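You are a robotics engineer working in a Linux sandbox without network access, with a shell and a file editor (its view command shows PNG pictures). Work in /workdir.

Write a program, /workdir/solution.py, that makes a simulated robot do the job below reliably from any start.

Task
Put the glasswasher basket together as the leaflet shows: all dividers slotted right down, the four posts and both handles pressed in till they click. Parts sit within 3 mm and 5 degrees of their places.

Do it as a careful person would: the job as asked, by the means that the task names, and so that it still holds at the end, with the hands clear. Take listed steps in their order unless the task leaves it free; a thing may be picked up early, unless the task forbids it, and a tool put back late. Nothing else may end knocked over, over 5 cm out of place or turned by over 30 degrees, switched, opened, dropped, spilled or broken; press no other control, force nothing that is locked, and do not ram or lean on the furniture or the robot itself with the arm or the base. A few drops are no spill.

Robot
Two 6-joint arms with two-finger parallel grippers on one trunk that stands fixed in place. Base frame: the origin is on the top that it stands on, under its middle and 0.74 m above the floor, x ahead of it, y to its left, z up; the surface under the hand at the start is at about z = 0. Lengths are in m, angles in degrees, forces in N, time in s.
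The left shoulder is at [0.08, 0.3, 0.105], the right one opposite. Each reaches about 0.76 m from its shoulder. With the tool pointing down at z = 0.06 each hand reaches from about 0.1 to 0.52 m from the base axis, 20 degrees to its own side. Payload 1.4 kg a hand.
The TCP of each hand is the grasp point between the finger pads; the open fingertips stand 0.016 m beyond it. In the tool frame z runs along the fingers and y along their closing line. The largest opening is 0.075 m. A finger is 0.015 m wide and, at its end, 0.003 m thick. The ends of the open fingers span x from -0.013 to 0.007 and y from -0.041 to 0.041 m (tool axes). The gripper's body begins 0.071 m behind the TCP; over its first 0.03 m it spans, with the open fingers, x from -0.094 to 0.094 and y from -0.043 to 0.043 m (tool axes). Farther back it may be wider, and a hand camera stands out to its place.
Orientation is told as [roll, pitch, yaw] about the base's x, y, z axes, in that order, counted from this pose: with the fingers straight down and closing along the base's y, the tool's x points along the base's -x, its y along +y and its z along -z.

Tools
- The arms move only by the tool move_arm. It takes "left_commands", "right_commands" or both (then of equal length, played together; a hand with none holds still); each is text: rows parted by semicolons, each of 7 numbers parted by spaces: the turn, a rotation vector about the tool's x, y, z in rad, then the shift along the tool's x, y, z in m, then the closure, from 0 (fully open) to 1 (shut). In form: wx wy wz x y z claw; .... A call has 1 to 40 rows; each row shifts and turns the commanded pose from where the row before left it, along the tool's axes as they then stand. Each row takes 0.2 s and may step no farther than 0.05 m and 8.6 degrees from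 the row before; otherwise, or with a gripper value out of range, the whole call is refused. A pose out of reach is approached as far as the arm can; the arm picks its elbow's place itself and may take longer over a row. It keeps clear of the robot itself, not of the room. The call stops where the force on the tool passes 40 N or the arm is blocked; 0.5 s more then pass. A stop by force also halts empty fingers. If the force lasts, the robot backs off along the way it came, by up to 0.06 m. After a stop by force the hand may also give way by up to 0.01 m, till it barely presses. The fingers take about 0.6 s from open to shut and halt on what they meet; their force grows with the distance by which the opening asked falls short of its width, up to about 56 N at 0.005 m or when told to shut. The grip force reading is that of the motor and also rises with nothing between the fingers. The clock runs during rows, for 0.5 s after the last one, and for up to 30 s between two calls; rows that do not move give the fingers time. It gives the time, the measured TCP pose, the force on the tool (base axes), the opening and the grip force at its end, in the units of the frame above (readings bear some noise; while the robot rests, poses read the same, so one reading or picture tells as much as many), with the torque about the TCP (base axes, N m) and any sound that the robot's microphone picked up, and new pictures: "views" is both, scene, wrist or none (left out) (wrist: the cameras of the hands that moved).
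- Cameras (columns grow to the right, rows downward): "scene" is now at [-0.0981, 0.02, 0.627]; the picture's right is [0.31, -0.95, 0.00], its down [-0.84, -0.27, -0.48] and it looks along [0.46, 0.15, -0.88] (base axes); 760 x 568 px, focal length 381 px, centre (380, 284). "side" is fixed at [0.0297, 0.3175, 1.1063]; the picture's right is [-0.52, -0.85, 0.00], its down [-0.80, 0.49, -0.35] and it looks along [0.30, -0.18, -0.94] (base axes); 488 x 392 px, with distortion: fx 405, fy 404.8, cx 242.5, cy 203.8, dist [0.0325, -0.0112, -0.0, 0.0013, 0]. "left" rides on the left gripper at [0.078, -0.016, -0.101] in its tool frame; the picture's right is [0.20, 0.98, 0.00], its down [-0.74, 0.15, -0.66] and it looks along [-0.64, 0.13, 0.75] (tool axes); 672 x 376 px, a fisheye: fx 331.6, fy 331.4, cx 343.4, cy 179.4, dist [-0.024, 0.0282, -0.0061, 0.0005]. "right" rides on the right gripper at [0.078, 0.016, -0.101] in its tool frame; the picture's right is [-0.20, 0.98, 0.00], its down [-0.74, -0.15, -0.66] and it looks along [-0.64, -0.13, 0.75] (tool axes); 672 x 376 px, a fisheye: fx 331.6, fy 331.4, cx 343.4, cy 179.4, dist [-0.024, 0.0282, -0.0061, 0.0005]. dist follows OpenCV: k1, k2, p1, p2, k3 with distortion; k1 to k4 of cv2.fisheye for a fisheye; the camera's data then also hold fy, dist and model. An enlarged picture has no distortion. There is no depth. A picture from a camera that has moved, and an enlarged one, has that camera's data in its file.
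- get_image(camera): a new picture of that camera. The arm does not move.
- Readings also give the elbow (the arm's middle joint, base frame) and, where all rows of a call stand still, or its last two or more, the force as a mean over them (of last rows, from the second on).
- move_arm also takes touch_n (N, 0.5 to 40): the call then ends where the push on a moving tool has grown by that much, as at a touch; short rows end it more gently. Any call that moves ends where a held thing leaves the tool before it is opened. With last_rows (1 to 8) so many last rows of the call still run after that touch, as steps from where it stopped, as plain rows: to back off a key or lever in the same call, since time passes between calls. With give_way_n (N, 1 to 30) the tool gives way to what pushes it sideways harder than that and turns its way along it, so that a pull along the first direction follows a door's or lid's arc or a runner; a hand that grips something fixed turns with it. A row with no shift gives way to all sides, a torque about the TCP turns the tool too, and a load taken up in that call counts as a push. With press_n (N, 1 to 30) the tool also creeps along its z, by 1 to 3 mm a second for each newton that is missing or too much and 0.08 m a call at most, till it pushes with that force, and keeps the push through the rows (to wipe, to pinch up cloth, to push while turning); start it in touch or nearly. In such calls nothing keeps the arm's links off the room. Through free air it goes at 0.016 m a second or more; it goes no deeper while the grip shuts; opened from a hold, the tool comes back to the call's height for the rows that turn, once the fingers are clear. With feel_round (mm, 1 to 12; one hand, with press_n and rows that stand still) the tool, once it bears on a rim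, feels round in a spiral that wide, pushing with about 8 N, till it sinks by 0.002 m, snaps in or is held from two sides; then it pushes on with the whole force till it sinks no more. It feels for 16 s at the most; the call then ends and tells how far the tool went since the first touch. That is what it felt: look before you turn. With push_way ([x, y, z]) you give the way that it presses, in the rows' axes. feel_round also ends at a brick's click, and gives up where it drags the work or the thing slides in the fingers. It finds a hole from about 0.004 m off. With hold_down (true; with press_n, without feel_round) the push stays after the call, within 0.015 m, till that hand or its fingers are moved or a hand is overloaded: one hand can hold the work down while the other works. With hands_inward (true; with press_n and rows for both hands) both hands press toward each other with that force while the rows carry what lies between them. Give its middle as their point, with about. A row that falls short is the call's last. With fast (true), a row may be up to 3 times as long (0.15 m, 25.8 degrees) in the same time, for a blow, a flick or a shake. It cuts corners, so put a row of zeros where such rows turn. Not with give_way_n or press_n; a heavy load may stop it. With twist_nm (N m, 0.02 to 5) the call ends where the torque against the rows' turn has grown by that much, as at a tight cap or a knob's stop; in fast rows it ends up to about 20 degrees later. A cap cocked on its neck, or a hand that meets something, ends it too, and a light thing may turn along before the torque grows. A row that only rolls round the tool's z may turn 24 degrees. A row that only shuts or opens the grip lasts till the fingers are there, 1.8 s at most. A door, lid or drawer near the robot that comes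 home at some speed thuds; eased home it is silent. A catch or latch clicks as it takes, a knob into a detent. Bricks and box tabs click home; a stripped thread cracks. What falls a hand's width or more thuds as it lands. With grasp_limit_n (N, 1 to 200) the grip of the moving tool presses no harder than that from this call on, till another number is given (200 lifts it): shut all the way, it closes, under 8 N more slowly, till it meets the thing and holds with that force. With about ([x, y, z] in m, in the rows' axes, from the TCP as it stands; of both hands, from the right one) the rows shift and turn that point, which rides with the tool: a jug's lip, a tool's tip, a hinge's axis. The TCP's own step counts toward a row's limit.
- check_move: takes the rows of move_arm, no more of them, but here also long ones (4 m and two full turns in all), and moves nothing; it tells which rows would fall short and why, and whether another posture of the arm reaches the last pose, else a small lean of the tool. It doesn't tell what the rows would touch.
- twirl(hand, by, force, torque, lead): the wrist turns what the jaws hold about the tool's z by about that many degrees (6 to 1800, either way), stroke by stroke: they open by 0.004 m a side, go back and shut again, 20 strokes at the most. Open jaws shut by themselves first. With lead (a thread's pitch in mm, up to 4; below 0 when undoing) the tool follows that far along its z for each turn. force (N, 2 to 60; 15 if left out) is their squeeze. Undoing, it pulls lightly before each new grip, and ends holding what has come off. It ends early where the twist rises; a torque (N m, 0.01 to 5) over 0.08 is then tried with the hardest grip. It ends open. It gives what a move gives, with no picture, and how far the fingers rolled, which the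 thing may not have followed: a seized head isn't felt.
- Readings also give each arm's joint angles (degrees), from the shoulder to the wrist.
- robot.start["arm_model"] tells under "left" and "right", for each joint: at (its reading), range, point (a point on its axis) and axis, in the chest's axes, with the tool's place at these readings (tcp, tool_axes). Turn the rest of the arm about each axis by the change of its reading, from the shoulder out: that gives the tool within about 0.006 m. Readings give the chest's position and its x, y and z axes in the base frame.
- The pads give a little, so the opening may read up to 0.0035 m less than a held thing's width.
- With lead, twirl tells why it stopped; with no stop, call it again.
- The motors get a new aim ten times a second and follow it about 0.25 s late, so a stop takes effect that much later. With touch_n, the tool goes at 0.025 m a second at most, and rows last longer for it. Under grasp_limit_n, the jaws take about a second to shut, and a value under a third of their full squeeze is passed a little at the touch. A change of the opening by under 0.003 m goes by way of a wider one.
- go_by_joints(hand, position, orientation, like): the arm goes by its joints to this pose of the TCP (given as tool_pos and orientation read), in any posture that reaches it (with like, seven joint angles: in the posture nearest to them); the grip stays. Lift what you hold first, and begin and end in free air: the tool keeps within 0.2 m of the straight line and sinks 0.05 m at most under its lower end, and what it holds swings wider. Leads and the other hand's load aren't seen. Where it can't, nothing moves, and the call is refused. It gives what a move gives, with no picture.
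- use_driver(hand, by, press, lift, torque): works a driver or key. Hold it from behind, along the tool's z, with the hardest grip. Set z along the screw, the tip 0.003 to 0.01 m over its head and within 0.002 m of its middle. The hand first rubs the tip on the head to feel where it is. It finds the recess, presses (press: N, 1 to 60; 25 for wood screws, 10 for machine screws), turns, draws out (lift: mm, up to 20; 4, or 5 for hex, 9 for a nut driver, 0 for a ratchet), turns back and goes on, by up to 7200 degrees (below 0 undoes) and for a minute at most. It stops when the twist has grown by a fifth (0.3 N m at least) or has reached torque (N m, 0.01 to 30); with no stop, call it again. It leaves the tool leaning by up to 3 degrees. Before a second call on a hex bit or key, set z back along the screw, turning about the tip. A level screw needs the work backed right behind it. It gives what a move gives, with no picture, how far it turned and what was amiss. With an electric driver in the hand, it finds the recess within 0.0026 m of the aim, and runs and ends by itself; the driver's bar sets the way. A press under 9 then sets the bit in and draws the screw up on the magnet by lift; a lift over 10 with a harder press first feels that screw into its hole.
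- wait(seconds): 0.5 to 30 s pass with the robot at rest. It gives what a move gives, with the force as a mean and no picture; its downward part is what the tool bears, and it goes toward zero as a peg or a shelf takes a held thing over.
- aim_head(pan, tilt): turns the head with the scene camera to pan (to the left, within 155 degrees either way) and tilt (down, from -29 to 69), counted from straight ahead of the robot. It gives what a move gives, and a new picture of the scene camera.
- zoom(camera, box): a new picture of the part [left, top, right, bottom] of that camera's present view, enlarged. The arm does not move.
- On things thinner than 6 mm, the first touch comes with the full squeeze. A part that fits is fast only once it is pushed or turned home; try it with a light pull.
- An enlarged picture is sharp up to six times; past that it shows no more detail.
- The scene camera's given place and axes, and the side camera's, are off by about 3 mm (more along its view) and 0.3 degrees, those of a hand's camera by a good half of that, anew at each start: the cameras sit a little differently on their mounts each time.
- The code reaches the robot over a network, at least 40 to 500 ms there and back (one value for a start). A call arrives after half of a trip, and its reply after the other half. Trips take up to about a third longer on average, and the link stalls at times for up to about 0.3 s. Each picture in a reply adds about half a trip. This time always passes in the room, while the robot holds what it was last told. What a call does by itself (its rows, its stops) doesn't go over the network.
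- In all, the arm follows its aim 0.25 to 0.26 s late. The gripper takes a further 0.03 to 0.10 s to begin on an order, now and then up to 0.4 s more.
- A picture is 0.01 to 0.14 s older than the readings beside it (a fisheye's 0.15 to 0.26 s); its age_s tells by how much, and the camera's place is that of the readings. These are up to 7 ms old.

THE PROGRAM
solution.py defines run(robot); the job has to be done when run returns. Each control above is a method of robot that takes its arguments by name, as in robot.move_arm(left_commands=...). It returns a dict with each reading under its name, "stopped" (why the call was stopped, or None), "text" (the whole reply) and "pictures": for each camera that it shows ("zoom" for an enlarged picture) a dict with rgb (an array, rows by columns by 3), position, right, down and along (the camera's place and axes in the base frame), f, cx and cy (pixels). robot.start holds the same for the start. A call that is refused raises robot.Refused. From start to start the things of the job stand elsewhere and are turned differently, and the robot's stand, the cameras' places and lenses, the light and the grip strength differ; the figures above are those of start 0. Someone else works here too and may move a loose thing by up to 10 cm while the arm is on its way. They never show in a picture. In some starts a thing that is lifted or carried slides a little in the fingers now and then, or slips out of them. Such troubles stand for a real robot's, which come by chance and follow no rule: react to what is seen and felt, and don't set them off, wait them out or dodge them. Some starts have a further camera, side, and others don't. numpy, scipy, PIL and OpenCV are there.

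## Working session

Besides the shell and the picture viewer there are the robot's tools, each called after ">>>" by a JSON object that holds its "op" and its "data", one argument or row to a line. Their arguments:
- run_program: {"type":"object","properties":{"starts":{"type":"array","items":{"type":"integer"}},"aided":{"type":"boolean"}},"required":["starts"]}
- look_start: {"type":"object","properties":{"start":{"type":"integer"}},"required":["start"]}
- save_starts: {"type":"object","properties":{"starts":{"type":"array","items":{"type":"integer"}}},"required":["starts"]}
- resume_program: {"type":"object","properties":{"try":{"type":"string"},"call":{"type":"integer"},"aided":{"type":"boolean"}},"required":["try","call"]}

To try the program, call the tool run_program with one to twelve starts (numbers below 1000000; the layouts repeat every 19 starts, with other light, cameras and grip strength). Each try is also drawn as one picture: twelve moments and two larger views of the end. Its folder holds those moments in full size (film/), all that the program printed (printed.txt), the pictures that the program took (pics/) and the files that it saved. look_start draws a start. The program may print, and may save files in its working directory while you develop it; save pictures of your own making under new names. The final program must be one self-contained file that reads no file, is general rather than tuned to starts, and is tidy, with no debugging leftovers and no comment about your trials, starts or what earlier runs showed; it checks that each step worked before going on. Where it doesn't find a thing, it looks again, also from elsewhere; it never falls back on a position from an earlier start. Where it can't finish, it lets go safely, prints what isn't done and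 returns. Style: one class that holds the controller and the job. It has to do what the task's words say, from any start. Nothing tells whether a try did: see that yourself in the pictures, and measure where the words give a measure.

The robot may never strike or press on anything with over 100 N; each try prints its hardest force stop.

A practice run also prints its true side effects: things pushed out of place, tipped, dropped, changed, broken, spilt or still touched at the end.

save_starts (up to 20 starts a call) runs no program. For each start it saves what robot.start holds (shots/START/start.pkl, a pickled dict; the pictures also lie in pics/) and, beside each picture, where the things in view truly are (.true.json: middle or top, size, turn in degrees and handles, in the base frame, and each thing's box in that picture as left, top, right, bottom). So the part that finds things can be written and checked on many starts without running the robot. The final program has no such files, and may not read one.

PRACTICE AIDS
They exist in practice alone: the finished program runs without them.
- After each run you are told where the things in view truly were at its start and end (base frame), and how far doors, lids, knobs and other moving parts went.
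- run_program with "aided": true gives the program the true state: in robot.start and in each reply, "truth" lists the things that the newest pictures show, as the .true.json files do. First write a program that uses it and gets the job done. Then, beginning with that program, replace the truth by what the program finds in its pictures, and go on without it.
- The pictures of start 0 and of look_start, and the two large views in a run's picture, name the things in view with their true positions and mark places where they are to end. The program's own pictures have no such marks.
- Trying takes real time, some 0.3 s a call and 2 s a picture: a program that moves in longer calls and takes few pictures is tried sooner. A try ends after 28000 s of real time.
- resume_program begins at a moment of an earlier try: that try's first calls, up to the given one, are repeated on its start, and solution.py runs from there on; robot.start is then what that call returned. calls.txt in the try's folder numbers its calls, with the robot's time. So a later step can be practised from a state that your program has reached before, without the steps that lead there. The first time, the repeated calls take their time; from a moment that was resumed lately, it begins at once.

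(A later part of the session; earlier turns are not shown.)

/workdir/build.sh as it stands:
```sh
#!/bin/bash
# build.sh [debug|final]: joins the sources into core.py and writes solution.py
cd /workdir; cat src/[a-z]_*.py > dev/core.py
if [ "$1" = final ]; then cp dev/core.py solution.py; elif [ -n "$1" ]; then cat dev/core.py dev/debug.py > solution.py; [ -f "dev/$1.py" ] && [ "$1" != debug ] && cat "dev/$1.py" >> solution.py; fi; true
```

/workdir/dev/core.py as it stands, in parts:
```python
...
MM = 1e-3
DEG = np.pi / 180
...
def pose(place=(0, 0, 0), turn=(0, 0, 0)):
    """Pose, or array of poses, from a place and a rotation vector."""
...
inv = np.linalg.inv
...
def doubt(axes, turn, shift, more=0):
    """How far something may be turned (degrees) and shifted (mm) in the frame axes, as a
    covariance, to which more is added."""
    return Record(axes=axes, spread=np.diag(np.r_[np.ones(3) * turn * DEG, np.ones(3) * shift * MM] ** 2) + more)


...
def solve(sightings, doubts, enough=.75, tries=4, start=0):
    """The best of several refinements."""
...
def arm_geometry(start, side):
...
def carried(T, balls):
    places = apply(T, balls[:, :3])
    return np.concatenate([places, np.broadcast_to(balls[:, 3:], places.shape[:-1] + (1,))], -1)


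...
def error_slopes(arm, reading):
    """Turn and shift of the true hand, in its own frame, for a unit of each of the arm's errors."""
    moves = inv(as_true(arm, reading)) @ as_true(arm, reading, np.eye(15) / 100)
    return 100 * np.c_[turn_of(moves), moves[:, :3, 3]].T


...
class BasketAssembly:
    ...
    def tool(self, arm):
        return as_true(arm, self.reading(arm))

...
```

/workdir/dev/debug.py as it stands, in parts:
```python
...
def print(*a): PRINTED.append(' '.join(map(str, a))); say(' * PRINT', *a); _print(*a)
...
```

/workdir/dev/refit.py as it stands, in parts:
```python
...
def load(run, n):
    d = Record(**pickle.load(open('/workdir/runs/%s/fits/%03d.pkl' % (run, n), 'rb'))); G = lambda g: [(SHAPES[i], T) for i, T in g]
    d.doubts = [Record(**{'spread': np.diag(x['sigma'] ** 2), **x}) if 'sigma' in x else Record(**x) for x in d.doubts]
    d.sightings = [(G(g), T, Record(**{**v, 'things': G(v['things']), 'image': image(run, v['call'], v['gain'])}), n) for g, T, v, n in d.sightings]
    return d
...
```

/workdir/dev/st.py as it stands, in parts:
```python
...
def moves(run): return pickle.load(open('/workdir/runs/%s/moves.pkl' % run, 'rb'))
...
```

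```bash
cd /workdir && cat dev/debug.py | head -90; cat dev/refit.py | head -60; sed -n 1,60p runs/032_start111/log.txt | cut -c1-220
```

```text
# ================================================================ debug
import time, pickle, traceback, os, sys
np.set_printoptions(precision=2, suppress=True, linewidth=220)
LOG = open('log.txt', 'w', buffering=1)
_print = print
def say(*a): _print(*a, file=LOG)
PRINTED = []
def print(*a): PRINTED.append(' '.join(map(str, a))); say(' * PRINT', *a); _print(*a)
def overlay(view, m, T):
    im = cv2.resize(np.uint8(np.clip(view.image[:, :, ::-1], 0, 255)), None, fx=1.5, fy=1.5, interpolation=cv2.INTER_CUBIC)
    for u, f, e in zip(project(view, apply(T, m.points))[0], m.found, m.error):
        if np.abs(u).max() < 5000:
            cv2.circle(im, tuple(int(a) for a in ((u + .5) * 1.5 - .5) * 16), 18, (0, 255, 0) if f and abs(e) < 1 else (0, 255, 255) if f else (255, 0, 255), -1, cv2.LINE_AA, 4)
    return im
_solve, COUNT = solve, [0]
os.makedirs('fits', exist_ok=True)
def solve(sightings, doubts, enough=.75, tries=4, start=0):
    t = time.process_time(); r = _solve(sightings, doubts, enough, tries, start); group = sightings[0][0]
    if doubts[0].spread[0, 0] < (.11 * DEG) ** 2 and r.quality > .55: return r
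    COUNT[0] += 1
    say('   fit %d %s q=%.2f %s %s' % (COUNT[0], group[0][0].name[:6], r.quality, r.shares, [int(m.telling.sum()) for m in r.matches]), *[np.round(np.r_[x[:3] / DEG, x[3:] / MM], 1) for x in r.state], 'cpu %.2f' % (time.process_time() - t))
    index = lambda k: next((i for i, x in enumerate(SHAPES) if x is k), None)
    names = lambda g: [(index(k), T) for k, T in g if index(k) is not None]
    pickle.dump(dict(truth=Spy.truth, doubts=[vars(d) for d in doubts], enough=enough, tries=tries, start=start, places=r.places, quality=r.quality, state=r.state,
        sightings=[(names(g), T, dict(call=v.call, gain=v.gain, pose=v.pose, focal=v.focal, centre=v.centre, things=names(v.things), balls=np.float32(v.balls)), n) for g, T, v, n in sightings]), open('fits/%03d.pkl' % COUNT[0], 'wb'))
    return r
SHAPES = [BASKET, LONG, CROSS, HANDLE, POST] + [k for r in RACKS for k, _ in r]
class Spy:
    truth = None
    def __init__(s, robot): s.robot = robot; s.start = robot.start; s.Refused = robot.Refused; s.n = 0; s.pics = 0
    def __getattr__(s, name):
        def call(**k):
            r = getattr(s.robot, name)(**k); s.n += 1; s.last = r
            if name == 'zoom' and r.get('truth'): Spy.truth = {**(Spy.truth or {}), k['camera']: r['truth']}
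            return r
        return call
def desc(g): return '(%d,%d,%d)' % (round(g[0, 3] * 1e3), round(g[2, 3] * 1e3), round(np.degrees(np.arccos(min(1, -g[2, 2])))))
class Debug(BasketAssembly):
    def __init__(s, robot): super().__init__(Spy(robot)); s.moves = []
    def note(s, *v): say(' *', *[np.round(a * 1e3, 1).tolist() if isinstance(a, np.ndarray) and v[0] == 'align' else round(float(a), 4) if isinstance(a, float) else a for a in v])
    def miss(s, arm, local, *a, **k):
        r = super().miss(arm, local, *a, **k); s.note('align', r[0], 'lean %.1f' % (r[1] / DEG)); return r
    def inspect(s, kind, guesses):
        r = super().inspect(kind, guesses); s.note('align', 'inspect', kind.name, len(guesses), None if r is None else apply(inv(guesses[0]) @ r, kind.ends) - kind.ends); return r
    def view(s, camera, picture, correction):
        v = super().view(camera, picture, correction); v.call = s.robot.n; v.gain = s.gains[camera]; return v
    def play(s, arm, commands, rest=2, **o):
        commands = list(commands); want = commands[-1] if commands else arm.command
        try: return super().play(arm, commands, rest, **o)
        finally: s.played(arm, commands, want, o)
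    def played(s, arm, commands, want, o):
        st = s.state; M = s.reading(arm); h = arm.side
        extra = [l for l in st['text'].split('\n') if 'reach' in l or not l.startswith(('left', 'right', 'chest', 'head', 'time_s'))]
        say('  #%d %s t=%.0f n=%d p %s lag %s %s F %s w %.4f q %s' % (s.robot.n, h[0], st['time_s'], len(commands), M[:3, 3] * 1e3, (want - M)[:3, 3] * 1e3, turn_of(want @ inv(M)) / DEG, st[h + '_force'], st[h + '_gripper_width'], np.round(s.joints(arm) / DEG)), o or '', extra or '')
        s.moves.append((s.robot.n, h, want, {k: v for k, v in st.items() if k != 'pictures'}))
def traced(name):
    def f(s, *a, **k):
        if name not in ('learn_hand', 'route', 'plan'): say(name, '#%d' % s.robot.n, *[getattr(x, 'name', getattr(x, 'side', '')) or (x[:3, 3] * 1e3 if isinstance(x, np.ndarray) and x.shape == (4, 4) else '') for x in a])
        t = time.process_time()
        if name in ('fetch', 'enter', 'recover'): s.snapshot()
        if name == 'recover': pass
        r = getattr(BasketAssembly, name)(s, *a, **k)
        if name == 'plan': say('  plan', r.arm.side, desc(r.grip), 'cost %.1f' % r.cost, r.pose[:3, 3] * 1e3, 'to', r.place[:3, 3] * 1e3, 'RELAY' * (r.goal is not r.place), 'cpu %.1f' % (time.process_time() - t))
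        if name == 'learn_hand': R = s.reading(a[0]); say('  hand', turn_of(a[1] @ inv(R)) / DEG, (a[1] - R)[:3, 3] * 1e3, 'e', np.round(a[0].errors, 1))
        if name == 'route' and time.process_time() - t > 2: say('  route cpu %.1f' % (time.process_time() - t))
        return r
    return f
for _n in 'survey install fetch plan enter slot_down press_home get_in_step release lift seek put_back find_basket search_pan park learn_hand route calibrate recover'.split():
    if hasattr(BasketAssembly, _n): setattr(Debug, _n, traced(_n))
KINDS = {k.name: k for k in (BASKET, LONG, CROSS, HANDLE, POST)}
PLACES = [p for _, ps in STEPS for p in ps]
class _P(pickle.Pickler):
    def persistent_id(s, o): return next((str(i) for i, k in enumerate(SHAPES + PLACES) if k is o), None)
class _U(pickle.Unpickler):
    def persistent_load(s, n): return (SHAPES + PLACES)[int(n)]
def snapshot(s):
    d = {k: v for k, v in s.__dict__.items() if k not in ('robot', 'moves', 'state', 'pictures', 'failures')}
    d['pictures'] = {c: {**p, 'rgb': p['rgb'].shape} for c, p in s.pictures.items()}
    _P(open('fits/state%04d.pkl' % s.robot.n, 'wb')).dump(d)
def restore(robot, run, call):
    s = Debug.__new__(Debug); s.__dict__.update(_U(open('/workdir/runs/%s/fits/state%04d.pkl' % (run, call), 'rb')).load())
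    for p in s.pictures.values(): p['rgb'] = np.zeros(p['rgb'], np.uint8)
    s.robot = Spy(robot); s.robot.n = call; s.moves = []; s.failures = (RuntimeError, robot.Refused); s.state = s.robot.wait(seconds=.5); return s
Debug.snapshot = snapshot
def guarded(job, f):
    t = time.time()
    try: f()
    except Exception as e: say(traceback.format_exc()); print('ERR', repr(e)[:200])
import sys, pickle, glob, json, os, functools
sys.path.insert(0, '/workdir/dev')
import core
from core import *
np.set_printoptions(precision=2, suppress=True, linewidth=200)
@functools.lru_cache(None)
def picmap(run):
    calls = [l.split() for l in open('/workdir/runs/%s/calls.txt' % run)]
    pics = sorted((f for f in glob.glob('/workdir/runs/%s/pics/*.png' % run) if not os.path.basename(f).startswith('000')), key=lambda f: int(os.path.basename(f).split('_')[0]))
    ns = [int(c[0]) for c in calls if c[-1] in ('zoom', 'aim_head', 'get_image')]
    return dict(zip(ns[::-1], pics[::-1]))
SHAPES = [BASKET, LONG, CROSS, HANDLE, POST] + [k for r in RACKS for k, _ in r]
def image(run, call, gain): return cv2.GaussianBlur(cv2.imread(picmap(run)[call])[:, :, ::-1].astype(np.float32) * gain, (0, 0), .8)
def load(run, n):
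    d = Record(**pickle.load(open('/workdir/runs/%s/fits/%03d.pkl' % (run, n), 'rb'))); G = lambda g: [(SHAPES[i], T) for i, T in g]
    d.doubts = [Record(**{'spread': np.diag(x['sigma'] ** 2), **x}) if 'sigma' in x else Record(**x) for x in d.doubts]
    d.sightings = [(G(g), T, Record(**{**v, 'things': G(v['things']), 'image': image(run, v['call'], v['gain'])}), n) for g, T, v, n in d.sightings]
    return d
def overlay(view, m, T, scale=1.5):
    im = cv2.resize(np.uint8(np.clip(view.image[:, :, ::-1], 0, 255)), None, fx=scale, fy=scale, interpolation=cv2.INTER_CUBIC)
    for u, f, e in zip(project(view, apply(T, m.points))[0], m.found, m.error):
        if np.abs(u).max() < 5000:
            cv2.circle(im, tuple(int(a) for a in ((u + .5) * scale - .5) * 16), 18, (0, 255, 0) if f and abs(e) < 1 else (0, 255, 255) if f else (255, 0, 255), -1, cv2.LINE_AA, 4)
    return im
if __name__ == '__main__':
    rows = []
    for a in sys.argv[1:]:
        if '_' in a: run = a; continue
        d = load(run, int(a)); r = solve(d.sightings, d.doubts, d.enough, d.tries, d.start); print(a, r.quality, d.quality, r.shares)
        rows += [overlay(s[2], m, T, 1) for s, m, T in zip(d.sightings, r.matches, r.places)]
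    rows = [cv2.copyMakeBorder(cv2.resize(x, None, fx=672 / x.shape[1], fy=672 / x.shape[1]), 0, 700, 0, 2, 0)[:520] for x in rows]
    k = min(3, len(rows)); rows += [0 * rows[0]] * (-len(rows) % k)
    cv2.imwrite('/tmp/m.png', np.vstack([np.hstack(rows[i:i + k]) for i in range(0, len(rows), k)]))
survey #0
park #0 left
get_in_step #0 left
  #2 l t=6 n=20 p [299.6 318.4 457.6] lag [0.3 1.6 2.4] [ 0.61 -0.88 -0.15] F [0.0, -1.9, 1.4] w 0.0749 q [-12. -31.  76.  56.  78.  -2.]  
park #2 right
get_in_step #2 right
  #4 r t=12 n=20 p [ 300.9 -320.2  451.9] lag [-1.   0.2  8.1] [-0.45 -1.59  0.34] F [1.3, 2.2, -2.3] w 0.0751 q [-13. -31.  77.  56.  77.  -2.]  
find_basket #4
   fit 1 basket q=0.96 [0.96] [492] [ 0.3  0.1 -0.6  3.8  0.4  1.3] cpu 0.03
   fit 2 basket q=0.96 [0.96] [492] [ 0.3  0.2 -0.6  3.3 -0.2  1.9] cpu 0.04
search_pan #11 
   fit 3 rack q=0.88 [0.88] [897] [-0.1  0.  -0.8  4.   3.5 -0.7] cpu 0.05
search_pan #15 
   fit 4 rack q=0.93 [0.93] [1047] [ 0.3 -0.  -1.3  2.2 -0.5  0.1] cpu 0.07
CAND left 0.16 0.16 10 0.9 5
  #19 l t=27 n=20 p [217.6 211.1 163.3] lag [-3.47  1.99 -3.3 ] [ 1.16  1.07 -0.01] F [0.4, 0.8, 1.0] w 0.0749 q [ 29. -20. 111.  77.  89.  -0.]  
   fit 5 basket q=0.96 [0.96] [314] [ 1.   2.  -1.1  4.   4.8  1.6] cpu 0.16
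  hand [-0.11  2.35  0.87] [-0.74  5.94 -2.37] e [-0.2  0.1  0.3  0.7 -0.5  0.5  0.6  0.6  0.2 -0.4  0.4  0.2 -0.   0.2 -0. ]
CAND left 0.2 0.16 10 3.4 6
  #21 l t=29 n=5 p [182.5 223.6 163.7] lag [-2.6   2.9  -1.55] [1.01 0.43 0.34] F [1.4, 0.2, 1.6] w 0.0749 q [ 32. -29. 116.  80.  91.   2.]  
   fit 6 basket q=0.92 [0.92] [265] [-0.1  0.   0.1  0.3 -0.4  0.6] cpu 0.03
  hand [0.09 2.31 0.82] [-0.99  5.9  -2.89] e [-0.3  0.1  0.4  0.8 -0.5  0.4  0.7  0.4  0.1 -0.4  0.2  0.4 -0.1  0.1 -0. ]
CAND left 0.24 0.16 10 46.8 7
CAND left 0.2 0.16 20 1.0 7
  #23 l t=32 n=6 p [178.1 227.  166.6] lag [ 1.92 -0.09 -2.37] [ 0.25 -0.31  0.15] F [0.6, -0.1, 1.9] w 0.0749 q [ 33. -38. 120.  76.  92.   2.]  
   fit 7 basket q=0.97 [0.97] [273] [ 0.   0.1  0.3  0.5 -0.5  0. ] cpu 0.02
  hand [0.16 2.35 0.41] [-1.39  5.56 -4.36] e [-0.3  0.1  0.4  0.8 -0.6  0.2  0.7  0.4 -0.  -0.2  0.   0.5 -0.   0.1 -0. ]
CAND left 0.2 0.21 20 10.7 8
  #25 l t=34 n=5 p [181.1 225.2 213. ] lag [-0.71  2.07  1.26] [ 0.24 -0.16  0.21] F [0.2, 2.2, -2.9] w 0.0749 q [ 33. -33. 107.  84.  92.   2.]  
   fit 8 basket q=0.97 [0.97] [300] [-0.1 -0.  -0.1  0.5 -0.3 -0.3] cpu 0.03
  hand [0.18 2.28 0.53] [-1.76  5.5  -4.09] e [-0.3  0.   0.4  0.8 -0.6  0.3  0.7  0.4 -0.1 -0.1 -0.1  0.5 -0.   0.1  0. ]
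CAND left 0.16 0.21 20 3.0 9
  #27 l t=36 n=5 p [211.2 211.2 210.9] lag [ 4.71 -3.76  3.21] [-0.53 -0.91 -0.23] F [-2.0, 0.4, -2.4] w 0.0749 q [ 32. -26. 104.  81.  92.   1.]  
   fit 9 basket q=0.97 [0.97] [343] [ 0.   0.1  0.2 -0.   0.1  0.1] cpu 0.03
  hand [0.25 2.37 0.33] [-1.73  5.66 -4.03] e [-0.3  0.   0.4  0.9 -0.6  0.2  0.7  0.3 -0.1 -0.1 -0.1  0.5 -0.   0.1  0. ]
CAND left 0.2 0.2 10 inf 10
CAND left 0.12 0.16 10 0.0 10
  #29 l t=39 n=6 p [249.2 188.2 165.7] lag [ 1.88 -0.86 -3.03] [-0.03  0.17 -0.09] F [-1.2, -0.5, 0.9] w 0.0749 q [ 31. -12. 105.  75.  91.   1.]  
   fit 10 basket q=0.97 [0.97] [372] [ 0.1 -0.  -0.1 -0.8  0.5  0.2] cpu 0.03
  hand [0.14 2.38 0.6 ] [-1.09  6.1  -2.78] e [-0.4  0.   0.3  0.9 -0.7  0.2  0.9  0.4 -0.3 -0.  -0.1  0.7 -0.1  0.1  0. ]
park #30 left
  #31 l t=45 n=22 p [297.  318.2 463.5] lag [-2.01  0.65  6.87] [ 0.58 -1.11  0.05] F [1.1, -0.3, -1.1] w 0.0749 q [-12. -32.  77.  55.  79.  -2.]  
CAND right 0.16 0.16 10 1.6 11
  #32 r t=50 n=21 p [264.6   1.3 161.3] lag [-0.65  0.68 -1.3 ] [-0.66  0.09 -0.  ] F [-2.5, -3.6, -3.1] w 0.0751 q [56. 22. 70. 78. 90. -0.]  
   fit 11 basket q=0.86 [0.86] [265] [ 0.3 -1.6  1.2 -0.9 11.  -1.4] cpu 0.14
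  hand [ 1.23 -0.97 -1.21] [-8.75  6.62  1.61] e [ 0.1 -0.1 -0.2 -0.6  0.1  0.7 -1.   0.3 -0.1 -0.  -0.3 -0.1  0.   0.1  0. ]
CAND right 0.2 0.16 10 0.6 12
  #34 r t=52 n=5 p [249.3 -37.2 155.9] lag [ 0.86 -0.53  2.7 ] [ 0.77 -0.37  0.14] F [1.4, 2.9, 1.2] w 0.0751 q [54. 15. 80. 78. 90. -3.]  
   fit 12 basket q=0.81 [0.81] [216] [ 0.1  0.  -0.2 -0.3  1.3  0.1] cpu 0.02
  hand [ 1.1  -1.14 -0.98] [-9.51  7.62  1.24] e [ 0.  -0.1 -0.3 -0.5  0.2  0.5 -1.1  0.5 -0.2 -0.1 -0.3 -0.2 -0.   0.2  0. ]
CAND right 0.24 0.16 10 0.1 13
  #36 r t=55 n=5 p [226.8 -71.8 156.8] lag [ 1.86 -0.14  1.94] [ 1.06 -0.51  0.  ] F [1.7, 2.9, 1.6] w 0.0751 q [54.  6. 91. 76. 90. -3.]  
   fit 13 basket q=0.86 [0.86] [177] [ 0.  -0.1 -0.   0.  -0.3 -0.5] cpu 0.02
  hand [ 1.12 -1.22 -0.97] [-9.33  7.41  1.58] e [ 0.1 -0.1 -0.4 -0.5  0.2  0.5 -1.1  0.4 -0.1 -0.1 -0.3 -0.1  0.   0.2  0. ]
CAND right 0.2 0.16 20 0.0 14
  #38 r t=57 n=5 p [250.3 -39.2 154.6] lag [0.55 0.71 2.5 ] [ 0.82 -0.38  0.39] F [1.6, 2.3, 2.0] w 0.0751 q [54.  5. 92. 65. 89. -3.]  
   fit 14 basket q=0.83 [0.83] [234] [-0.1  0.1 -0.1  0.8 -0.   0.3] cpu 0.02
  hand [ 1.2  -0.99 -0.88] [-9.64  6.83  2.31] e [ 0.1 -0.1 -0.3 -0.5  0.1  0.5 -1.1  0.3 -0.2 -0.1 -0.4 -0.1  0.1  0.2 -0.1]
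CAND right 0.2 0.21 20 0.4 15
  #40 r t=59 n=5 p [252.1 -36.7 208.9] lag [-0.51 -1.09 -1.24] [-0.45  0.48  0.23] F [-1.6, -2.9, -3.5] w 0.0751 q [54.  7. 78. 76. 89. -3.]  
```

```bash
cd /workdir && cat src/d_arms.py
```

```text
# ---------------------------------------------------------------- arms

JOINTS = [0, 1, 3, 4, 5, 6]
STIFFNESS = np.array([80, 80, 80, 10, 10, 10])  # N m per radian
MAST = [(Record(boxes=np.array([(0, 0, .06, .045, .045, .06)])), pose()),
        (Record(boxes=np.array([(0, 0, .27, .028, .028, .27)])), pose(.1 * Z, -22 * DEG * Y))]

# The usual sizes of what parts a hand's true pose from its reading: the zeros of the joints, the
# shift and the turn of the whole arm, and the shift of the gripper.  An arm's errors count in these.
ERRORS = np.r_[np.array([.3, .5, 1.1, 2.1, 1.5, 1.8]) * DEG, np.array([11, 6, 6]) * MM,
               [.6 * DEG] * 3, [1.5 * MM] * 3]
DRIFT = .015  # the variance that they gain from one sighting to the next


def arm_geometry(start, side):
    model = start['arm_model'][side]
    chest = frame(start['chest position'], start['chest axes'])
    arm = Record(side=side, sign=1 if side == 'left' else -1,
                 at=np.radians(model['at'])[JOINTS], limits=np.radians(model['range'])[JOINTS],
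                 points=apply(chest, np.array(model['point'])[JOINTS]),
                 axes=unit(np.array(model['axis'])[JOINTS]) @ chest[:3, :3].T,
                 tool=chest @ frame(model['tcp'], model['tool_axes']), errors=np.zeros(15), spread=np.eye(15))
    base, shoulder, elbow, cuff, wrist, roll = arm.points
    arm.wrist = wrist + arm.axes[4] * dot(roll - wrist, arm.axes[4])
    arm.straight = arm.at[2] - np.arccos(dot(unit(elbow - shoulder), unit(cuff - elbow)))
    arm.limits += np.array([1, -1]) * DEG
    arm.limits[2, 0] = arm.straight + 9 * DEG
    arm.foot = np.array([(*base[:2] + (0, y), .04, .045) for y in (-.07, .07)])
    motor = unit(wrist - arm.wrist)
    crook = elbow + .06 * unit(np.cross(cuff - elbow, arm.axes[2]) + (cuff - elbow) / 4)
    links = [(0, base * (1, 1, .5), shoulder, 2, .06), (1, shoulder, elbow, 5, .045),
             (2, crook, cuff, 5, .045), (3, cuff, arm.wrist, 2, .042),
             (3, arm.wrist + .05 * motor, arm.wrist + .075 * motor, 2, .04)]
    arm.links = [(link, np.c_[np.linspace(a, b, count), [radius] * count])
                 for link, a, b, count, radius in links]
    return arm


def link_poses(arm, q):
    T = pose(turn=(q - arm.at)[..., None] * arm.axes)
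    T[..., :3, 3] = arm.points - (T[..., :3, :3] @ arm.points[..., None])[..., 0]
    for i in range(1, 6):
        T[..., i, :, :] = T[..., i - 1, :, :] @ T[..., i, :, :]
    return T


def tool_at(arm, q):
    return link_poses(arm, q)[..., 5, :, :] @ arm.tool


def jacobian(arm, q):
    """Shift and turn of the tool for a turn of each joint."""
    links = link_poses(arm, q)
    axes = (links[:, :3, :3] @ arm.axes[..., None])[..., 0]
    points = apply(links, arm.points[:, None])[:, 0]
    return np.c_[np.cross(axes, (links[5] @ arm.tool)[:3, 3] - points), axes].T


def joints_for(arm, tools):
    """Joint angles, with the elbow up, for tool poses or as near to them as the arm gets."""
    def in_plane(vector, normal):
        return dot(vector, np.cross(normal, Z)) - 1j * vector[..., 2]

    motion = tools @ inv(arm.tool)
    rotation = motion[..., :3, :3]
    base, shoulder, elbow, cuff = arm.points[:4]
    pitch_axis, swing_axis, roll_axis = arm.axes[3:]
    wrist = rotation @ arm.wrist + motion[..., :3, 3] - base
    normal = unit(np.cross(Z, wrist))
    roll = rotation @ roll_axis
    swing = unit(np.cross(normal, roll))
    root, upper, fore, neck, ahead = in_plane(np.array(
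        [shoulder - base, elbow - shoulder, cuff - elbow, arm.wrist - cuff, swing_axis]), pitch_axis)
    pitch = in_plane(swing, normal) / ahead
    span = in_plane(wrist, normal) - root - neck * pitch
    bend = (np.abs(span) ** 2 - abs(upper) ** 2 - abs(fore) ** 2) / (2 * abs(upper * fore))
    bend = np.arccos(np.clip(bend, -1, np.cos(arm.limits[2, 0] - arm.straight))) - np.angle(fore / upper)
    lean = np.angle(span) - np.angle(upper + fore * np.exp(1j * bend))
    own = (swing[..., None, :] @ rotation)[..., 0, :]
    q = arm.at + np.stack([
        np.arctan2(np.cross(pitch_axis, normal) @ arm.axes[0], normal @ pitch_axis),
        lean, bend, np.angle(pitch) - lean - bend,
        np.arccos(np.clip(dot(normal, roll), -1, 1)) - np.arccos(dot(pitch_axis, roll_axis)),
        np.arctan2(np.cross(own, swing_axis) @ roll_axis, own @ swing_axis)], -1)
    return np.clip((q + np.pi) % (2 * np.pi) - np.pi, *arm.limits.T)


def slack(arm, q):
    """Degrees left to the nearest joint limit; 2 mm of stretch or of room ahead of the base count as one."""
    room = np.minimum(q - arm.limits[:, 0], arm.limits[:, 1] - q) / DEG
    stretch = np.cos((arm.limits[2, 0] - arm.straight) / 2) - np.cos((q[..., 2] - arm.straight) / 2)
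    links = link_poses(arm, q)
    wrist = apply(links[..., 3, :, :], [arm.wrist])[..., 0, :] - arm.points[0]
    ahead = dot(wrist, links[..., 0, :3, :3] @ np.cross(arm.axes[1], Z))
    room[..., 4] -= 12
    return np.minimum(room.min(-1), np.minimum(stretch * .51, ahead - .05) / .002)


def hand_balls(sign, opening):
    """Balls (place, radius) that fill a gripper and its camera, in the tool's frame."""
    balls = []
    for z, far, count in ((14, -5, 4), (9, -12, 4), (3, -19, 4), (-6, -29, 5),
                          (-17, -43, 5), (-31, -64, 5), (-46, -90, 6)):
        radius = 1.5 + .18 * (16 - z)
        balls += [(x, side * (opening / MM / 2 + radius), z, radius) for side in SIGNS
                  for x in np.linspace(8 - radius, far + radius, count)]
    balls += [(x, y, -71, 15) for x in (-79, -55, -30, -6) for y in (-29, 0, 29)]
    balls += [(-44, 0, z, 31) for z in (-105, -135)] + [(-78, 0, -96, 19)]
    balls += [(x, -sign * 12, -115, 9) for x in (0, 20, 40, 60)] + [(86, -sign * 16, -111, 18)]
    return np.array(balls) * MM


def carried(T, balls):
    places = apply(T, balls[:, :3])
    return np.concatenate([places, np.broadcast_to(balls[:, 3:], places.shape[:-1] + (1,))], -1)


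def link_balls(arm, q, truly=True):
    """Balls that fill the arm, where it truly is or where the robot takes it to be."""
    e = truly * arm.errors * ERRORS
    links = pose(e[6:9], e[9:12]) @ link_poses(arm, q + e[:6])
    return np.concatenate([carried(links[..., i, :, :], balls) for i, balls in arm.links], -2)


def gap(balls, others):
    """Least distance between sets of balls."""
    a, b = balls[..., :3], others[..., :3]
    squares = dot(a, a)[..., None] + dot(b, b)[..., None, :] - 2 * a @ np.swapaxes(b, -1, -2)
    return (np.sqrt(np.abs(squares)) - balls[..., 3:] - others[..., None, :, 3]).min((-1, -2))


def clearance(balls, things):
    """Least distance from each set of balls to the table and the things, up to 5 cm."""
    every = np.float32(balls.reshape(-1, 4))
    room = np.minimum(every[:, 2] - every[:, 3], .05)
    for thing, T in things:
        local = apply(np.float32(inv(T)), every[:, :3])
        low = (thing.boxes[:, :3] - thing.boxes[:, 3:]).min(0) - .05
        high = (thing.boxes[:, :3] + thing.boxes[:, 3:]).max(0) + .05
        near = np.flatnonzero(np.maximum(low - local, local - high).max(1) < every[:, 3])
        beyond = np.abs(local[near, None] - thing.boxes[:, :3]) - thing.boxes[:, 3:]
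        apart = np.linalg.norm(np.maximum(beyond, 0), axis=2) + np.minimum(beyond.max(2), 0)
        room[near] = np.minimum(room[near], apart.min(1) - every[near, 3])
    return room.reshape(balls.shape[:-1]).min(-1)


def bent(arm, tools, turns):
    """Where the hand gets from these poses if the joints turn a little farther."""
    q = joints_for(arm, tools)
    return tool_at(arm, q + turns) @ inv(tool_at(arm, q)) @ tools


def as_true(arm, tools, change=0):
    """True poses of the hand for poses as read."""
    e = (arm.errors + change) * ERRORS
    return pose(e[..., 6:9], e[..., 9:12]) @ bent(arm, tools, e[..., :6]) @ pose(e[..., 12:])


def error_slopes(arm, reading):
    """Turn and shift of the true hand, in its own frame, for a unit of each of the arm's errors."""
    moves = inv(as_true(arm, reading)) @ as_true(arm, reading, np.eye(15) / 100)
    return 100 * np.c_[turn_of(moves), moves[:, :3, 3]].T


def as_read(arm, tools):
    """What the robot reads when the hand is truly at these poses."""
    e = arm.errors * ERRORS
    return bent(arm, inv(pose(e[6:9], e[9:12])) @ tools @ pose(-e[12:]), -e[:6])
```

```bash
cd /workdir && for d in runs/032_*; do echo == $d; grep -E "CAND|fit .* basket|PRINT" $d/log.txt | awk '/CAND/{c=$2" "$3" "$4" "$5" cost "$6; next} {if(c!="") print c, "|", $2,$4,$6,$7,$8,$9,$10,$11,$12,$13}' | cut -c1-120; done
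```

```text
== runs/032_start111
left 0.16 0.16 10 cost 0.9 | 5 q=0.96 [314] [ 1. 2. -1.1 4. 4.8 1.6]
left 0.2 0.16 10 cost 3.4 | 6 q=0.92 [265] [-0.1 0. 0.1 0.3 -0.4 0.6] cpu
left 0.2 0.16 20 cost 1.0 | 7 q=0.97 [273] [ 0. 0.1 0.3 0.5 -0.5 0.
left 0.2 0.21 20 cost 10.7 | 8 q=0.97 [300] [-0.1 -0. -0.1 0.5 -0.3 -0.3] cpu
left 0.16 0.21 20 cost 3.0 | 9 q=0.97 [343] [ 0. 0.1 0.2 -0. 0.1 0.1]
left 0.12 0.16 10 cost 0.0 | 10 q=0.97 [372] [ 0.1 -0. -0.1 -0.8 0.5 0.2]
right 0.16 0.16 10 cost 1.6 | 11 q=0.86 [265] [ 0.3 -1.6 1.2 -0.9 11. -1.4]
right 0.2 0.16 10 cost 0.6 | 12 q=0.81 [216] [ 0.1 0. -0.2 -0.3 1.3 0.1]
right 0.24 0.16 10 cost 0.1 | 13 q=0.86 [177] [ 0. -0.1 -0. 0. -0.3 -0.5]
right 0.2 0.16 20 cost 0.0 | 14 q=0.83 [234] [-0.1 0.1 -0.1 0.8 -0. 0.3] cpu
right 0.2 0.21 20 cost 0.4 | 15 q=0.81 [286] [-0. -0.1 0.1 -0.3 -0.3 -0.4] cpu
right 0.16 0.21 20 cost 1.8 | 16 q=0.82 [306] [ 0. 0. 0.1 0.1 -0.6 0.4]
right 0.12 0.16 10 cost 19.5 | PRINT 0        
== runs/032_start11400
left 0.12 0.16 10 cost 4.2 | 5 q=0.95 [323] [ 1.6 -3.1 -0.9 -0.8 -9.9 -4.4]
right 0.16 0.16 10 cost 7.0 | 6 q=0.91 [326] [-2.7 -0.6 2.1 9.5 3.6 0.1] cpu
right 0.2 0.16 10 cost 3.0 | 7 q=0.90 [240] [-0. 0.1 0.1 0.2 0.6 0.1] cpu
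right 0.24 0.16 10 cost 0.5 | 8 q=0.86 [118] [ 0. -0. -0. 0.3 0.4 -0.3]
right 0.2 0.16 20 cost 0.0 | 9 q=0.92 [261] [ 0. 0.1 -0.4 0.6 0.6 0.3]
right 0.2 0.21 20 cost 1.7 | 10 q=0.93 [315] [ 0. -0.1 0.1 -0.5 0.2 -0.2]
right 0.16 0.21 20 cost 8.2 | 11 q=0.88 [351] [ 0. 0. -0. -0. -0.3 0.3]
right 0.12 0.16 10 cost inf | PRINT 0        
== runs/032_start11403
left 0.16 0.16 10 cost 0.0 | 5 q=0.89 [320] [ -0. -3. 0.8 -10. -9.8 -0.9]
left 0.2 0.16 10 cost 2.5 | 6 q=0.88 [220] [ 0. -0.1 0.2 -0.2 -0.9 -0.3]
left 0.24 0.16 10 cost 7.7 | 7 q=0.86 [221] [ 0.1 -0.1 0. -0. -0.4 -0.3]
left 0.2 0.16 20 cost 0.0 | 8 q=0.85 [227] [-0.1 0.1 0.1 0.8 0.7 -0.4] cpu
left 0.2 0.21 20 cost 7.1 | 9 q=0.91 [298] [ 0. -0. -0.1 -1.1 -0.5 0.1]
left 0.16 0.21 20 cost 2.8 | 10 q=0.89 [324] [-0.1 0.1 0.2 0.4 0.1 0.1] cpu
left 0.12 0.16 10 cost 0.3 | 11 q=0.89 [350] [-0.1 0.1 -0. -0.4 0.5 0.9] cpu
right 0.16 0.16 10 cost 0.1 | 12 q=0.92 [301] [-0.4 -0.4 -2.3 -1. -0. 1.5] cpu
right 0.2 0.16 10 cost 1.9 | 13 q=0.94 [256] [-0. -0. -0.2 -0. 1.2 0.1] cpu
right 0.24 0.16 10 cost 7.8 | 14 q=0.87 [202] [ 0. -0. -0.1 -0.3 0.6 0.2]
right 0.2 0.16 20 cost 0.0 | 15 q=0.94 [251] [ 0. 0.1 0. 0.6 -0.5 -0.2]
right 0.2 0.21 20 cost 6.8 | 16 q=0.92 [292] [ 0. -0.1 0.1 0.1 0.4 -0.2]
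right 0.16 0.21 20 cost 2.1 | 17 q=0.92 [334] [-0. -0.1 -0.2 0.4 0.1 -0.2] cpu
right 0.12 0.16 10 cost 0.0 | 18 q=0.87 [367] [-0. 0.1 0.1 -0.7 -0.4 0.3] cpu
right 0.12 0.16 10 cost 0.0 | PRINT 0        
== runs/032_start11407
left 0.16 0.16 10 cost 0.0 | 5 q=0.96 [341] [-1.8 2.7 -2. 8.6 13.3 1.4] cpu
left 0.2 0.16 10 cost 0.0 | 6 q=0.83 [275] [-0.1 0.2 -0. 0.6 0.8 0.6] cpu
left 0.24 0.16 10 cost 0.0 | 7 q=0.85 [97] [ 0. -0.1 -0. 0.1 -0.1 0.4]
left 0.2 0.16 20 cost 0.0 | 8 q=0.96 [273] [ 0.1 0.1 0.2 0.3 -0.6 -0.2]
left 0.2 0.21 20 cost 0.0 | 9 q=0.96 [292] [ 0. -0. 0. 0.3 -0.6 -0.7]
left 0.16 0.21 20 cost 0.0 | 10 q=0.96 [339] [ 0. 0. 0. 0. -0.6 0.3]
left 0.2 0.2 10 cost 5.0 | 11 q=0.97 [312] [-0.1 -0.1 -0. -0.4 0.1 -0.1] cpu
left 0.12 0.16 10 cost 0.2 | 12 q=0.90 [375] [ 0. 0.1 0. -0.4 -0.5 0.5]
right 0.16 0.16 10 cost 0.2 | 13 q=0.94 [313] [ 1.9 -0.5 -3.7 -3.1 -1. -3.5]
right 0.2 0.16 10 cost 1.9 | 14 q=0.91 [253] [ 0.1 -0.1 -0.3 -0.3 0.2 0.5]
right 0.2 0.16 20 cost 0.1 | 15 q=0.95 [272] [-0.1 0.1 -0. 1.1 -0.2 0.4] cpu
right 0.2 0.21 20 cost 7.5 | 16 q=0.95 [300] [-0. -0. 0.1 0.4 0. -0.1] cpu
right 0.16 0.21 20 cost 2.1 | 17 q=0.97 [331] [ 0.1 0.1 -0. -0. 0.4 -0.2]
right 0.12 0.16 10 cost 0.0 | 18 q=0.94 [374] [-0. 0. 0.1 -0.9 -0.1 -0.2] cpu
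right 0.12 0.16 10 cost 0.0 | PRINT 0        
== runs/032_start11411
left 0.16 0.16 10 cost 1.0 | 5 q=0.97 [295] [-1.2 1.1 -0.7 5.6 3.2 1.8] cpu
left 0.2 0.16 10 cost 4.2 | 6 q=0.96 [236] [-0.2 -0. -0. 0.3 0.4 -0.3] cpu
left 0.2 0.16 20 cost 1.5 | 7 q=0.98 [250] [ 0.1 0. 0.4 0.3 -0.7 0.2]
left 0.2 0.21 20 cost 11.8 | 8 q=0.95 [287] [ 0. -0.1 0. -0. -0.6 -0.2]
left 0.16 0.21 20 cost 3.8 | 9 q=0.97 [321] [-0. 0.1 -0. 0.1 0.1 0.2] cpu
left 0.12 0.16 10 cost 0.0 | 10 q=0.96 [367] [ 0. 0. -0.2 -0.4 0.8 0.
right 0.16 0.16 10 cost 0.0 | 11 q=0.94 [315] [-0.5 0.1 -1.1 -2.7 3.6 3.9] cpu
right 0.2 0.16 10 cost 0.6 | 12 q=0.91 [225] [-0.1 -0. -0.2 -0.1 1. 0.7] cpu
right 0.24 0.16 10 cost 3.6 | 13 q=0.98 [206] [ 0. -0. -0.2 0.1 0.6 -0.4]
right 0.2 0.16 20 cost 0.0 | 14 q=0.86 [248] [ 0. 0.1 -0.1 0.1 -0.4 -0.4]
right 0.2 0.21 20 cost 3.3 | 15 q=0.98 [293] [ 0.1 -0.1 0.2 0. 0. -0.2]
right 0.16 0.21 20 cost 0.8 | 16 q=0.98 [320] [ 0.1 0.1 -0. 0.2 -0.4 -0.
right 0.12 0.16 10 cost 0.0 | 17 q=0.97 [351] [-0.1 0. 0.2 -0.3 -1.1 0.6] cpu
right 0.12 0.16 10 cost 0.0 | PRINT 0        
== runs/032_start11414
left 0.16 0.16 10 cost 0.1 | 5 q=0.92 [336] [-0.8 6. -1.7 18.4 17.2 0.1] cpu
left 0.2 0.16 10 cost 0.0 | 6 q=0.90 [249] [0.2 0.2 0. 1.7 0.2 1.9] cpu
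left 0.24 0.16 10 cost 1.4 | 7 q=0.87 [137] [ 0. -0.1 0.3 0.5 -0.5 -0.3]
left 0.2 0.16 20 cost 0.0 | 8 q=0.91 [270] [ 0.2 0. -0.1 0.1 -0.7 0.2]
left 0.2 0.21 20 cost 1.1 | 9 q=0.91 [289] [-0.2 -0.1 -0.1 0.7 -0. -0.1] cpu
left 0.16 0.21 20 cost 0.0 | 10 q=0.87 [342] [-0.1 0.1 0.1 -0. -0.4 -0. ]
left 0.2 0.2 10 cost 6.4 | 11 q=0.93 [310] [-0.1 -0.1 -0.2 -0.9 0.9 -0.4] cpu
left 0.12 0.16 10 cost 0.0 | 12 q=0.82 [373] [-0.1 0.1 0. -0.6 0.5 0.6] cpu
right 0.16 0.16 10 cost 0.0 | 13 q=0.78 [339] [-0.8 4.2 -2.2 6.1 -6.5 1. ]
right 0.2 0.16 10 cost 0.0 | 14 q=0.77 [234] [-0. 0.1 -0.1 0.7 0.7 1.3] cpu
right 0.24 0.16 10 cost 1.5 | 15 q=0.76 [145] [ 0. -0.1 -0.2 0.1 1.1 -0.2]
right 0.2 0.16 20 cost 0.0 | 16 q=0.84 [277] [ 0. 0.1 -0. 0.6 -0.5 0.2]
right 0.2 0.21 20 cost 1.3 | 17 q=0.76 [296] [ 0.1 -0. 0.2 0.5 0.1 -0.3]
right 0.16 0.21 20 cost 0.0 | 18 q=0.81 [337] [-0. 0.1 0. 0.1 -0.2 0. ]
right 0.2 0.2 10 cost 7.6 | 19 q=0.77 [317] [ 0. -0.1 0.1 -0.8 0.2 0.
right 0.12 0.16 10 cost 0.0 | 20 q=0.80 [366] [-0. 0.1 0. -0.3 -1.1 0. ]
right 0.12 0.16 10 cost 0.0 | PRINT 0        
== runs/032_start11417
left 0.16 0.16 10 cost 0.7 | 5 q=0.94 [326] [1.5 2.6 3.3 2.2 7.3 2. ]
left 0.2 0.16 10 cost 2.7 | 6 q=0.98 [265] [-0. 0.1 0.1 0.4 -0.6 0.6] cpu
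left 0.2 0.16 20 cost 0.9 | 7 q=0.96 [264] [-0. 0.1 0.3 0.7 -0.8 0.2] cpu
left 0.2 0.21 20 cost 9.4 | 8 q=0.95 [290] [-0.1 -0.1 0.2 0.4 -1.1 -0.2] cpu
left 0.16 0.21 20 cost 2.4 | 9 q=0.91 [345] [-0. 0.1 -0. 0.2 0.4 0.2] cpu
left 0.12 0.16 10 cost 0.0 | 10 q=0.86 [392] [ 0. 0. -0.1 -1.2 0.8 -0.2]
right 0.16 0.16 10 cost 0.0 | 11 q=0.89 [344] [ 0. 1.5 -0.8 8.2 -10.1 -0.4]
right 0.2 0.16 10 cost 0.0 | 12 q=0.87 [257] [-0. 0.1 -0.1 0. 0.1 0.2] cpu
right 0.24 0.16 10 cost 0.3 | 13 q=0.92 [143] [ 0. -0. -0. 0. 0.1 -0.3]
right 0.2 0.16 20 cost 0.0 | 14 q=0.94 [274] [-0. 0.1 -0.1 0.7 0.2 0.4] cpu
right 0.2 0.21 20 cost 0.4 | 15 q=0.92 [307] [ 0. -0.1 -0.2 0. 1.2 -0.3]
right 0.16 0.21 20 cost 0.0 | 16 q=0.92 [340] [-0. 0.1 -0. 0.1 0.5 0.2] cpu
right 0.2 0.2 10 cost 7.4 | 17 q=0.90 [327] [ 0.1 -0.1 0.1 -1.1 -0.2 -0.
right 0.12 0.16 10 cost 0.0 | 18 q=0.91 [359] [-0. 0.2 -0. 0.5 -0.5 0.2] cpu
right 0.12 0.16 10 cost 0.0 | PRINT 0        
== runs/032_start5754
left 0.16 0.16 10 cost 1.1 | 5 q=0.98 [311] [ 1.1 1.9 -1.3 7.2 4.5 0.3]
left 0.2 0.16 10 cost 3.3 | 6 q=0.97 [265] [-0. 0.1 0.1 0.4 -0.7 0.3] cpu
left 0.2 0.16 20 cost 1.0 | 7 q=0.96 [273] [ 0. 0.1 0.2 0.4 -0.3 0.3]
left 0.2 0.21 20 cost 10.5 | 8 q=0.98 [297] [-0.1 -0. -0.1 0.6 -0.6 0. ]
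left 0.16 0.21 20 cost 3.0 | 9 q=0.95 [342] [ 0. 0.1 0.2 -0.2 -0.2 -0.4]
left 0.12 0.16 10 cost 0.0 | 10 q=0.96 [375] [ 0. -0. -0.1 -0.4 1.1 0.
right 0.16 0.16 10 cost 1.9 | 11 q=0.82 [268] [ 0.9 -1.3 1.3 -4.1 11.8 0.3]
right 0.2 0.16 10 cost 0.6 | 12 q=0.78 [219] [ 0.2 -0. -0.3 -0.4 1.5 -0.1]
right 0.24 0.16 10 cost 0.1 | 13 q=0.77 [198] [ 0. -0.1 0. 0.1 -0.5 -0.1]
right 0.2 0.16 20 cost 0.0 | 14 q=0.82 [234] [-0.1 0.1 0.1 0.5 -0.4 0.1] cpu
right 0.2 0.21 20 cost 0.4 | 15 q=0.80 [282] [-0. -0. 0.1 0. -0.1 -0.5] cpu
right 0.16 0.21 20 cost 1.7 | 16 q=0.82 [305] [-0. 0. 0. -0. 0.2 0.2] cpu
right 0.12 0.16 10 cost 15.8 | PRINT 0        
```

```bash
cd /workdir && ./build.sh >/dev/null; cat > dev/cal2.py <<'EOF'
from refit import *
from multiprocessing import Pool
import re
start=pickle.load(open('/workdir/shots/1/start.pkl','rb')); ARMS={s:arm_geometry(start,s) for s in ('left','right')}
J=[]
for d in sorted(glob.glob('/workdir/runs/032_*')):
    for l in open(d+'/log.txt'):
        if l.startswith('CAND'):
            w=l.split()
            if float(w[5])<=12: J.append((os.path.basename(d),w[1],(float(w[2]),float(w[3]),int(w[4])),int(w[6])))
def one(a):
    i,(run,side,vp,k)=a; d=load(run,k); g,B,v,n=d.sightings[0]; tool=d.doubts[0].axes; true=tool@pose(d.state[0,3:],d.state[0,:3])
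    arm=ARMS[side]; r=np.random.default_rng(i); out=[]
    sl=error_slopes(arm,tool); P=sl@sl.T
    for rep in range(3):
        m=sl@r.normal(size=15)*1.6; m[3:]+=r.normal(size=3)*3*MM; guess=true@inv(pose(m[3:],m[:3]))
        M=guess@inv(tool); w=Record(**{**vars(v),'pose':M@v.pose,'balls':carried(M,v.balls)})
        res=solve([(g,B,w,n)],[doubt(guess,1.5,6,P)],tries=8)
        x=inv(true)@res.moves[0]@guess
        out.append((vp,run,side,k,res.quality,d.quality,np.linalg.norm(x[:3,3])/MM,np.linalg.norm(m[3:])/MM,np.linalg.norm(m[:3])/DEG,res.matches[0].hit.mean()))
    return out
if __name__=='__main__':
    R=sum(Pool(2).map(one,list(enumerate(J)),4),[]); pickle.dump(R,open('/tmp/cal2.pkl','wb'))
    for vp in sorted(set(r[0] for r in R)):
        X=[r for r in R if r[0]==vp]; bad=[r for r in X if r[6]>3]
        print(vp,len(X),'bad',len(bad),sorted((round(float(r[4]),2) for r in bad),reverse=True),'good q min %.2f'%min(r[4] for r in X if r[6]<=3))
    for r in R:
        if r[6]>3 and r[4]>.45: print(r[:4],np.round(r[4:],2))
EOF
cd dev && time OMP_NUM_THREADS=1 python cal2.py
```

```text
(0.12, 0.16, 10) 39 bad 2 [0.43, 0.42] good q min 0.80
(0.16, 0.16, 10) 45 bad 4 [0.89, 0.85, 0.72, 0.32] good q min 0.78
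(0.16, 0.21, 20) 45 bad 2 [0.43, 0.3] good q min 0.81
(0.2, 0.16, 10) 45 bad 9 [0.78, 0.59, 0.56, 0.55, 0.44, 0.38, 0.32, 0.32, 0.26] good q min 0.77
(0.2, 0.16, 20) 45 bad 10 [0.92, 0.81, 0.79, 0.79, 0.66, 0.59, 0.57, 0.56, 0.52, 0.28] good q min 0.82
(0.2, 0.2, 10) 12 bad 1 [0.46] good q min 0.77
(0.2, 0.21, 20) 45 bad 9 [0.71, 0.68, 0.58, 0.52, 0.48, 0.4, 0.34, 0.2, 0.12] good q min 0.76
(0.24, 0.16, 10) 30 bad 16 [0.82, 0.75, 0.75, 0.72, 0.7, 0.49, 0.47, 0.42, 0.41, 0.4, 0.37, 0.36, 0.36, 0.34, 0.33, 0.31] good q min 0.76
((0.2, 0.16, 20), '032_start111', 'left', 7) [ 0.66  0.97 14.07 36.03  9.92  0.39]
((0.24, 0.16, 10), '032_start111', 'right', 13) [ 0.75  0.86 14.3  28.32  9.72  0.35]
((0.24, 0.16, 10), '032_start11400', 'right', 8) [ 0.49  0.86 11.11 24.9   4.99  0.63]
((0.2, 0.16, 20), '032_start11403', 'left', 8) [ 0.52  0.85 10.69 38.83  7.06  0.33]
((0.2, 0.16, 20), '032_start11403', 'left', 8) [ 0.56  0.85  8.33 33.47  4.01  0.34]
((0.2, 0.21, 20), '032_start11403', 'left', 9) [ 0.71  0.91 16.83 47.61  8.93  0.43]
((0.2, 0.16, 20), '032_start11403', 'right', 15) [ 0.81  0.94  6.47 56.84  5.71  0.62]
((0.24, 0.16, 10), '032_start11407', 'left', 7) [ 0.47  0.85  8.83 31.36  8.04  0.49]
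((0.2, 0.21, 20), '032_start11407', 'left', 9) [ 0.48  0.96 28.5  59.41  4.54  0.34]
((0.16, 0.16, 10), '032_start11411', 'left', 5) [ 0.85  0.97 11.71 35.11 11.19  0.33]
((0.2, 0.16, 20), '032_start11411', 'left', 7) [ 0.79  0.98  6.72 23.82  5.19  0.49]
((0.2, 0.21, 20), '032_start11411', 'left', 8) [ 0.52  0.95 61.22 31.36  9.18  0.47]
((0.2, 0.16, 10), '032_start11411', 'right', 12) [ 0.56  0.91  9.97 42.03 11.92  0.33]
((0.2, 0.16, 20), '032_start11411', 'right', 14) [ 0.57  0.86 11.31 30.11  8.55  0.33]
((0.24, 0.16, 10), '032_start11414', 'left', 7) [ 0.7   0.87 17.88 50.71  7.26  0.7 ]
((0.24, 0.16, 10), '032_start11414', 'left', 7) [ 0.75  0.87 10.91 27.15  6.1   0.41]
((0.2, 0.16, 20), '032_start11414', 'left', 8) [ 0.92  0.91  7.6  45.27  5.51  0.43]
((0.24, 0.16, 10), '032_start11414', 'right', 15) [ 0.72  0.76  5.66 20.03  3.74  0.52]
((0.2, 0.16, 10), '032_start11417', 'left', 6) [ 0.59  0.98  9.29 13.7   8.18  0.35]
((0.2, 0.16, 10), '032_start11417', 'left', 6) [ 0.78  0.98  8.23 33.43  5.03  0.58]
((0.2, 0.21, 20), '032_start11417', 'left', 8) [ 0.58  0.95 17.49 23.31  7.09  0.36]
((0.16, 0.16, 10), '032_start11417', 'right', 11) [ 0.89  0.89  5.72 50.7   6.81  0.39]
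((0.2, 0.16, 10), '032_start11417', 'right', 12) [ 0.55  0.87 12.79 56.69  5.16  0.43]
((0.24, 0.16, 10), '032_start11417', 'right', 13) [ 0.82  0.92  9.03 27.95  4.7   0.41]
((0.2, 0.21, 20), '032_start11417', 'right', 15) [ 0.68  0.92 10.86 40.97  8.82  0.43]
((0.2, 0.2, 10), '032_start11417', 'right', 17) [ 0.46  0.9   5.15 25.24  3.78  0.53]
((0.16, 0.16, 10), '032_start5754', 'left', 5) [ 0.72  0.98 14.88 39.5   4.76  0.4 ]
((0.2, 0.16, 20), '032_start5754', 'left', 7) [ 0.79  0.96  7.4  21.8   9.84  0.39]
((0.2, 0.16, 20), '032_start5754', 'left', 7) [ 0.59  0.96  9.81 29.89  6.07  0.34]
real	0m29.249s
user	0m52.119s
sys	0m4.487s
```

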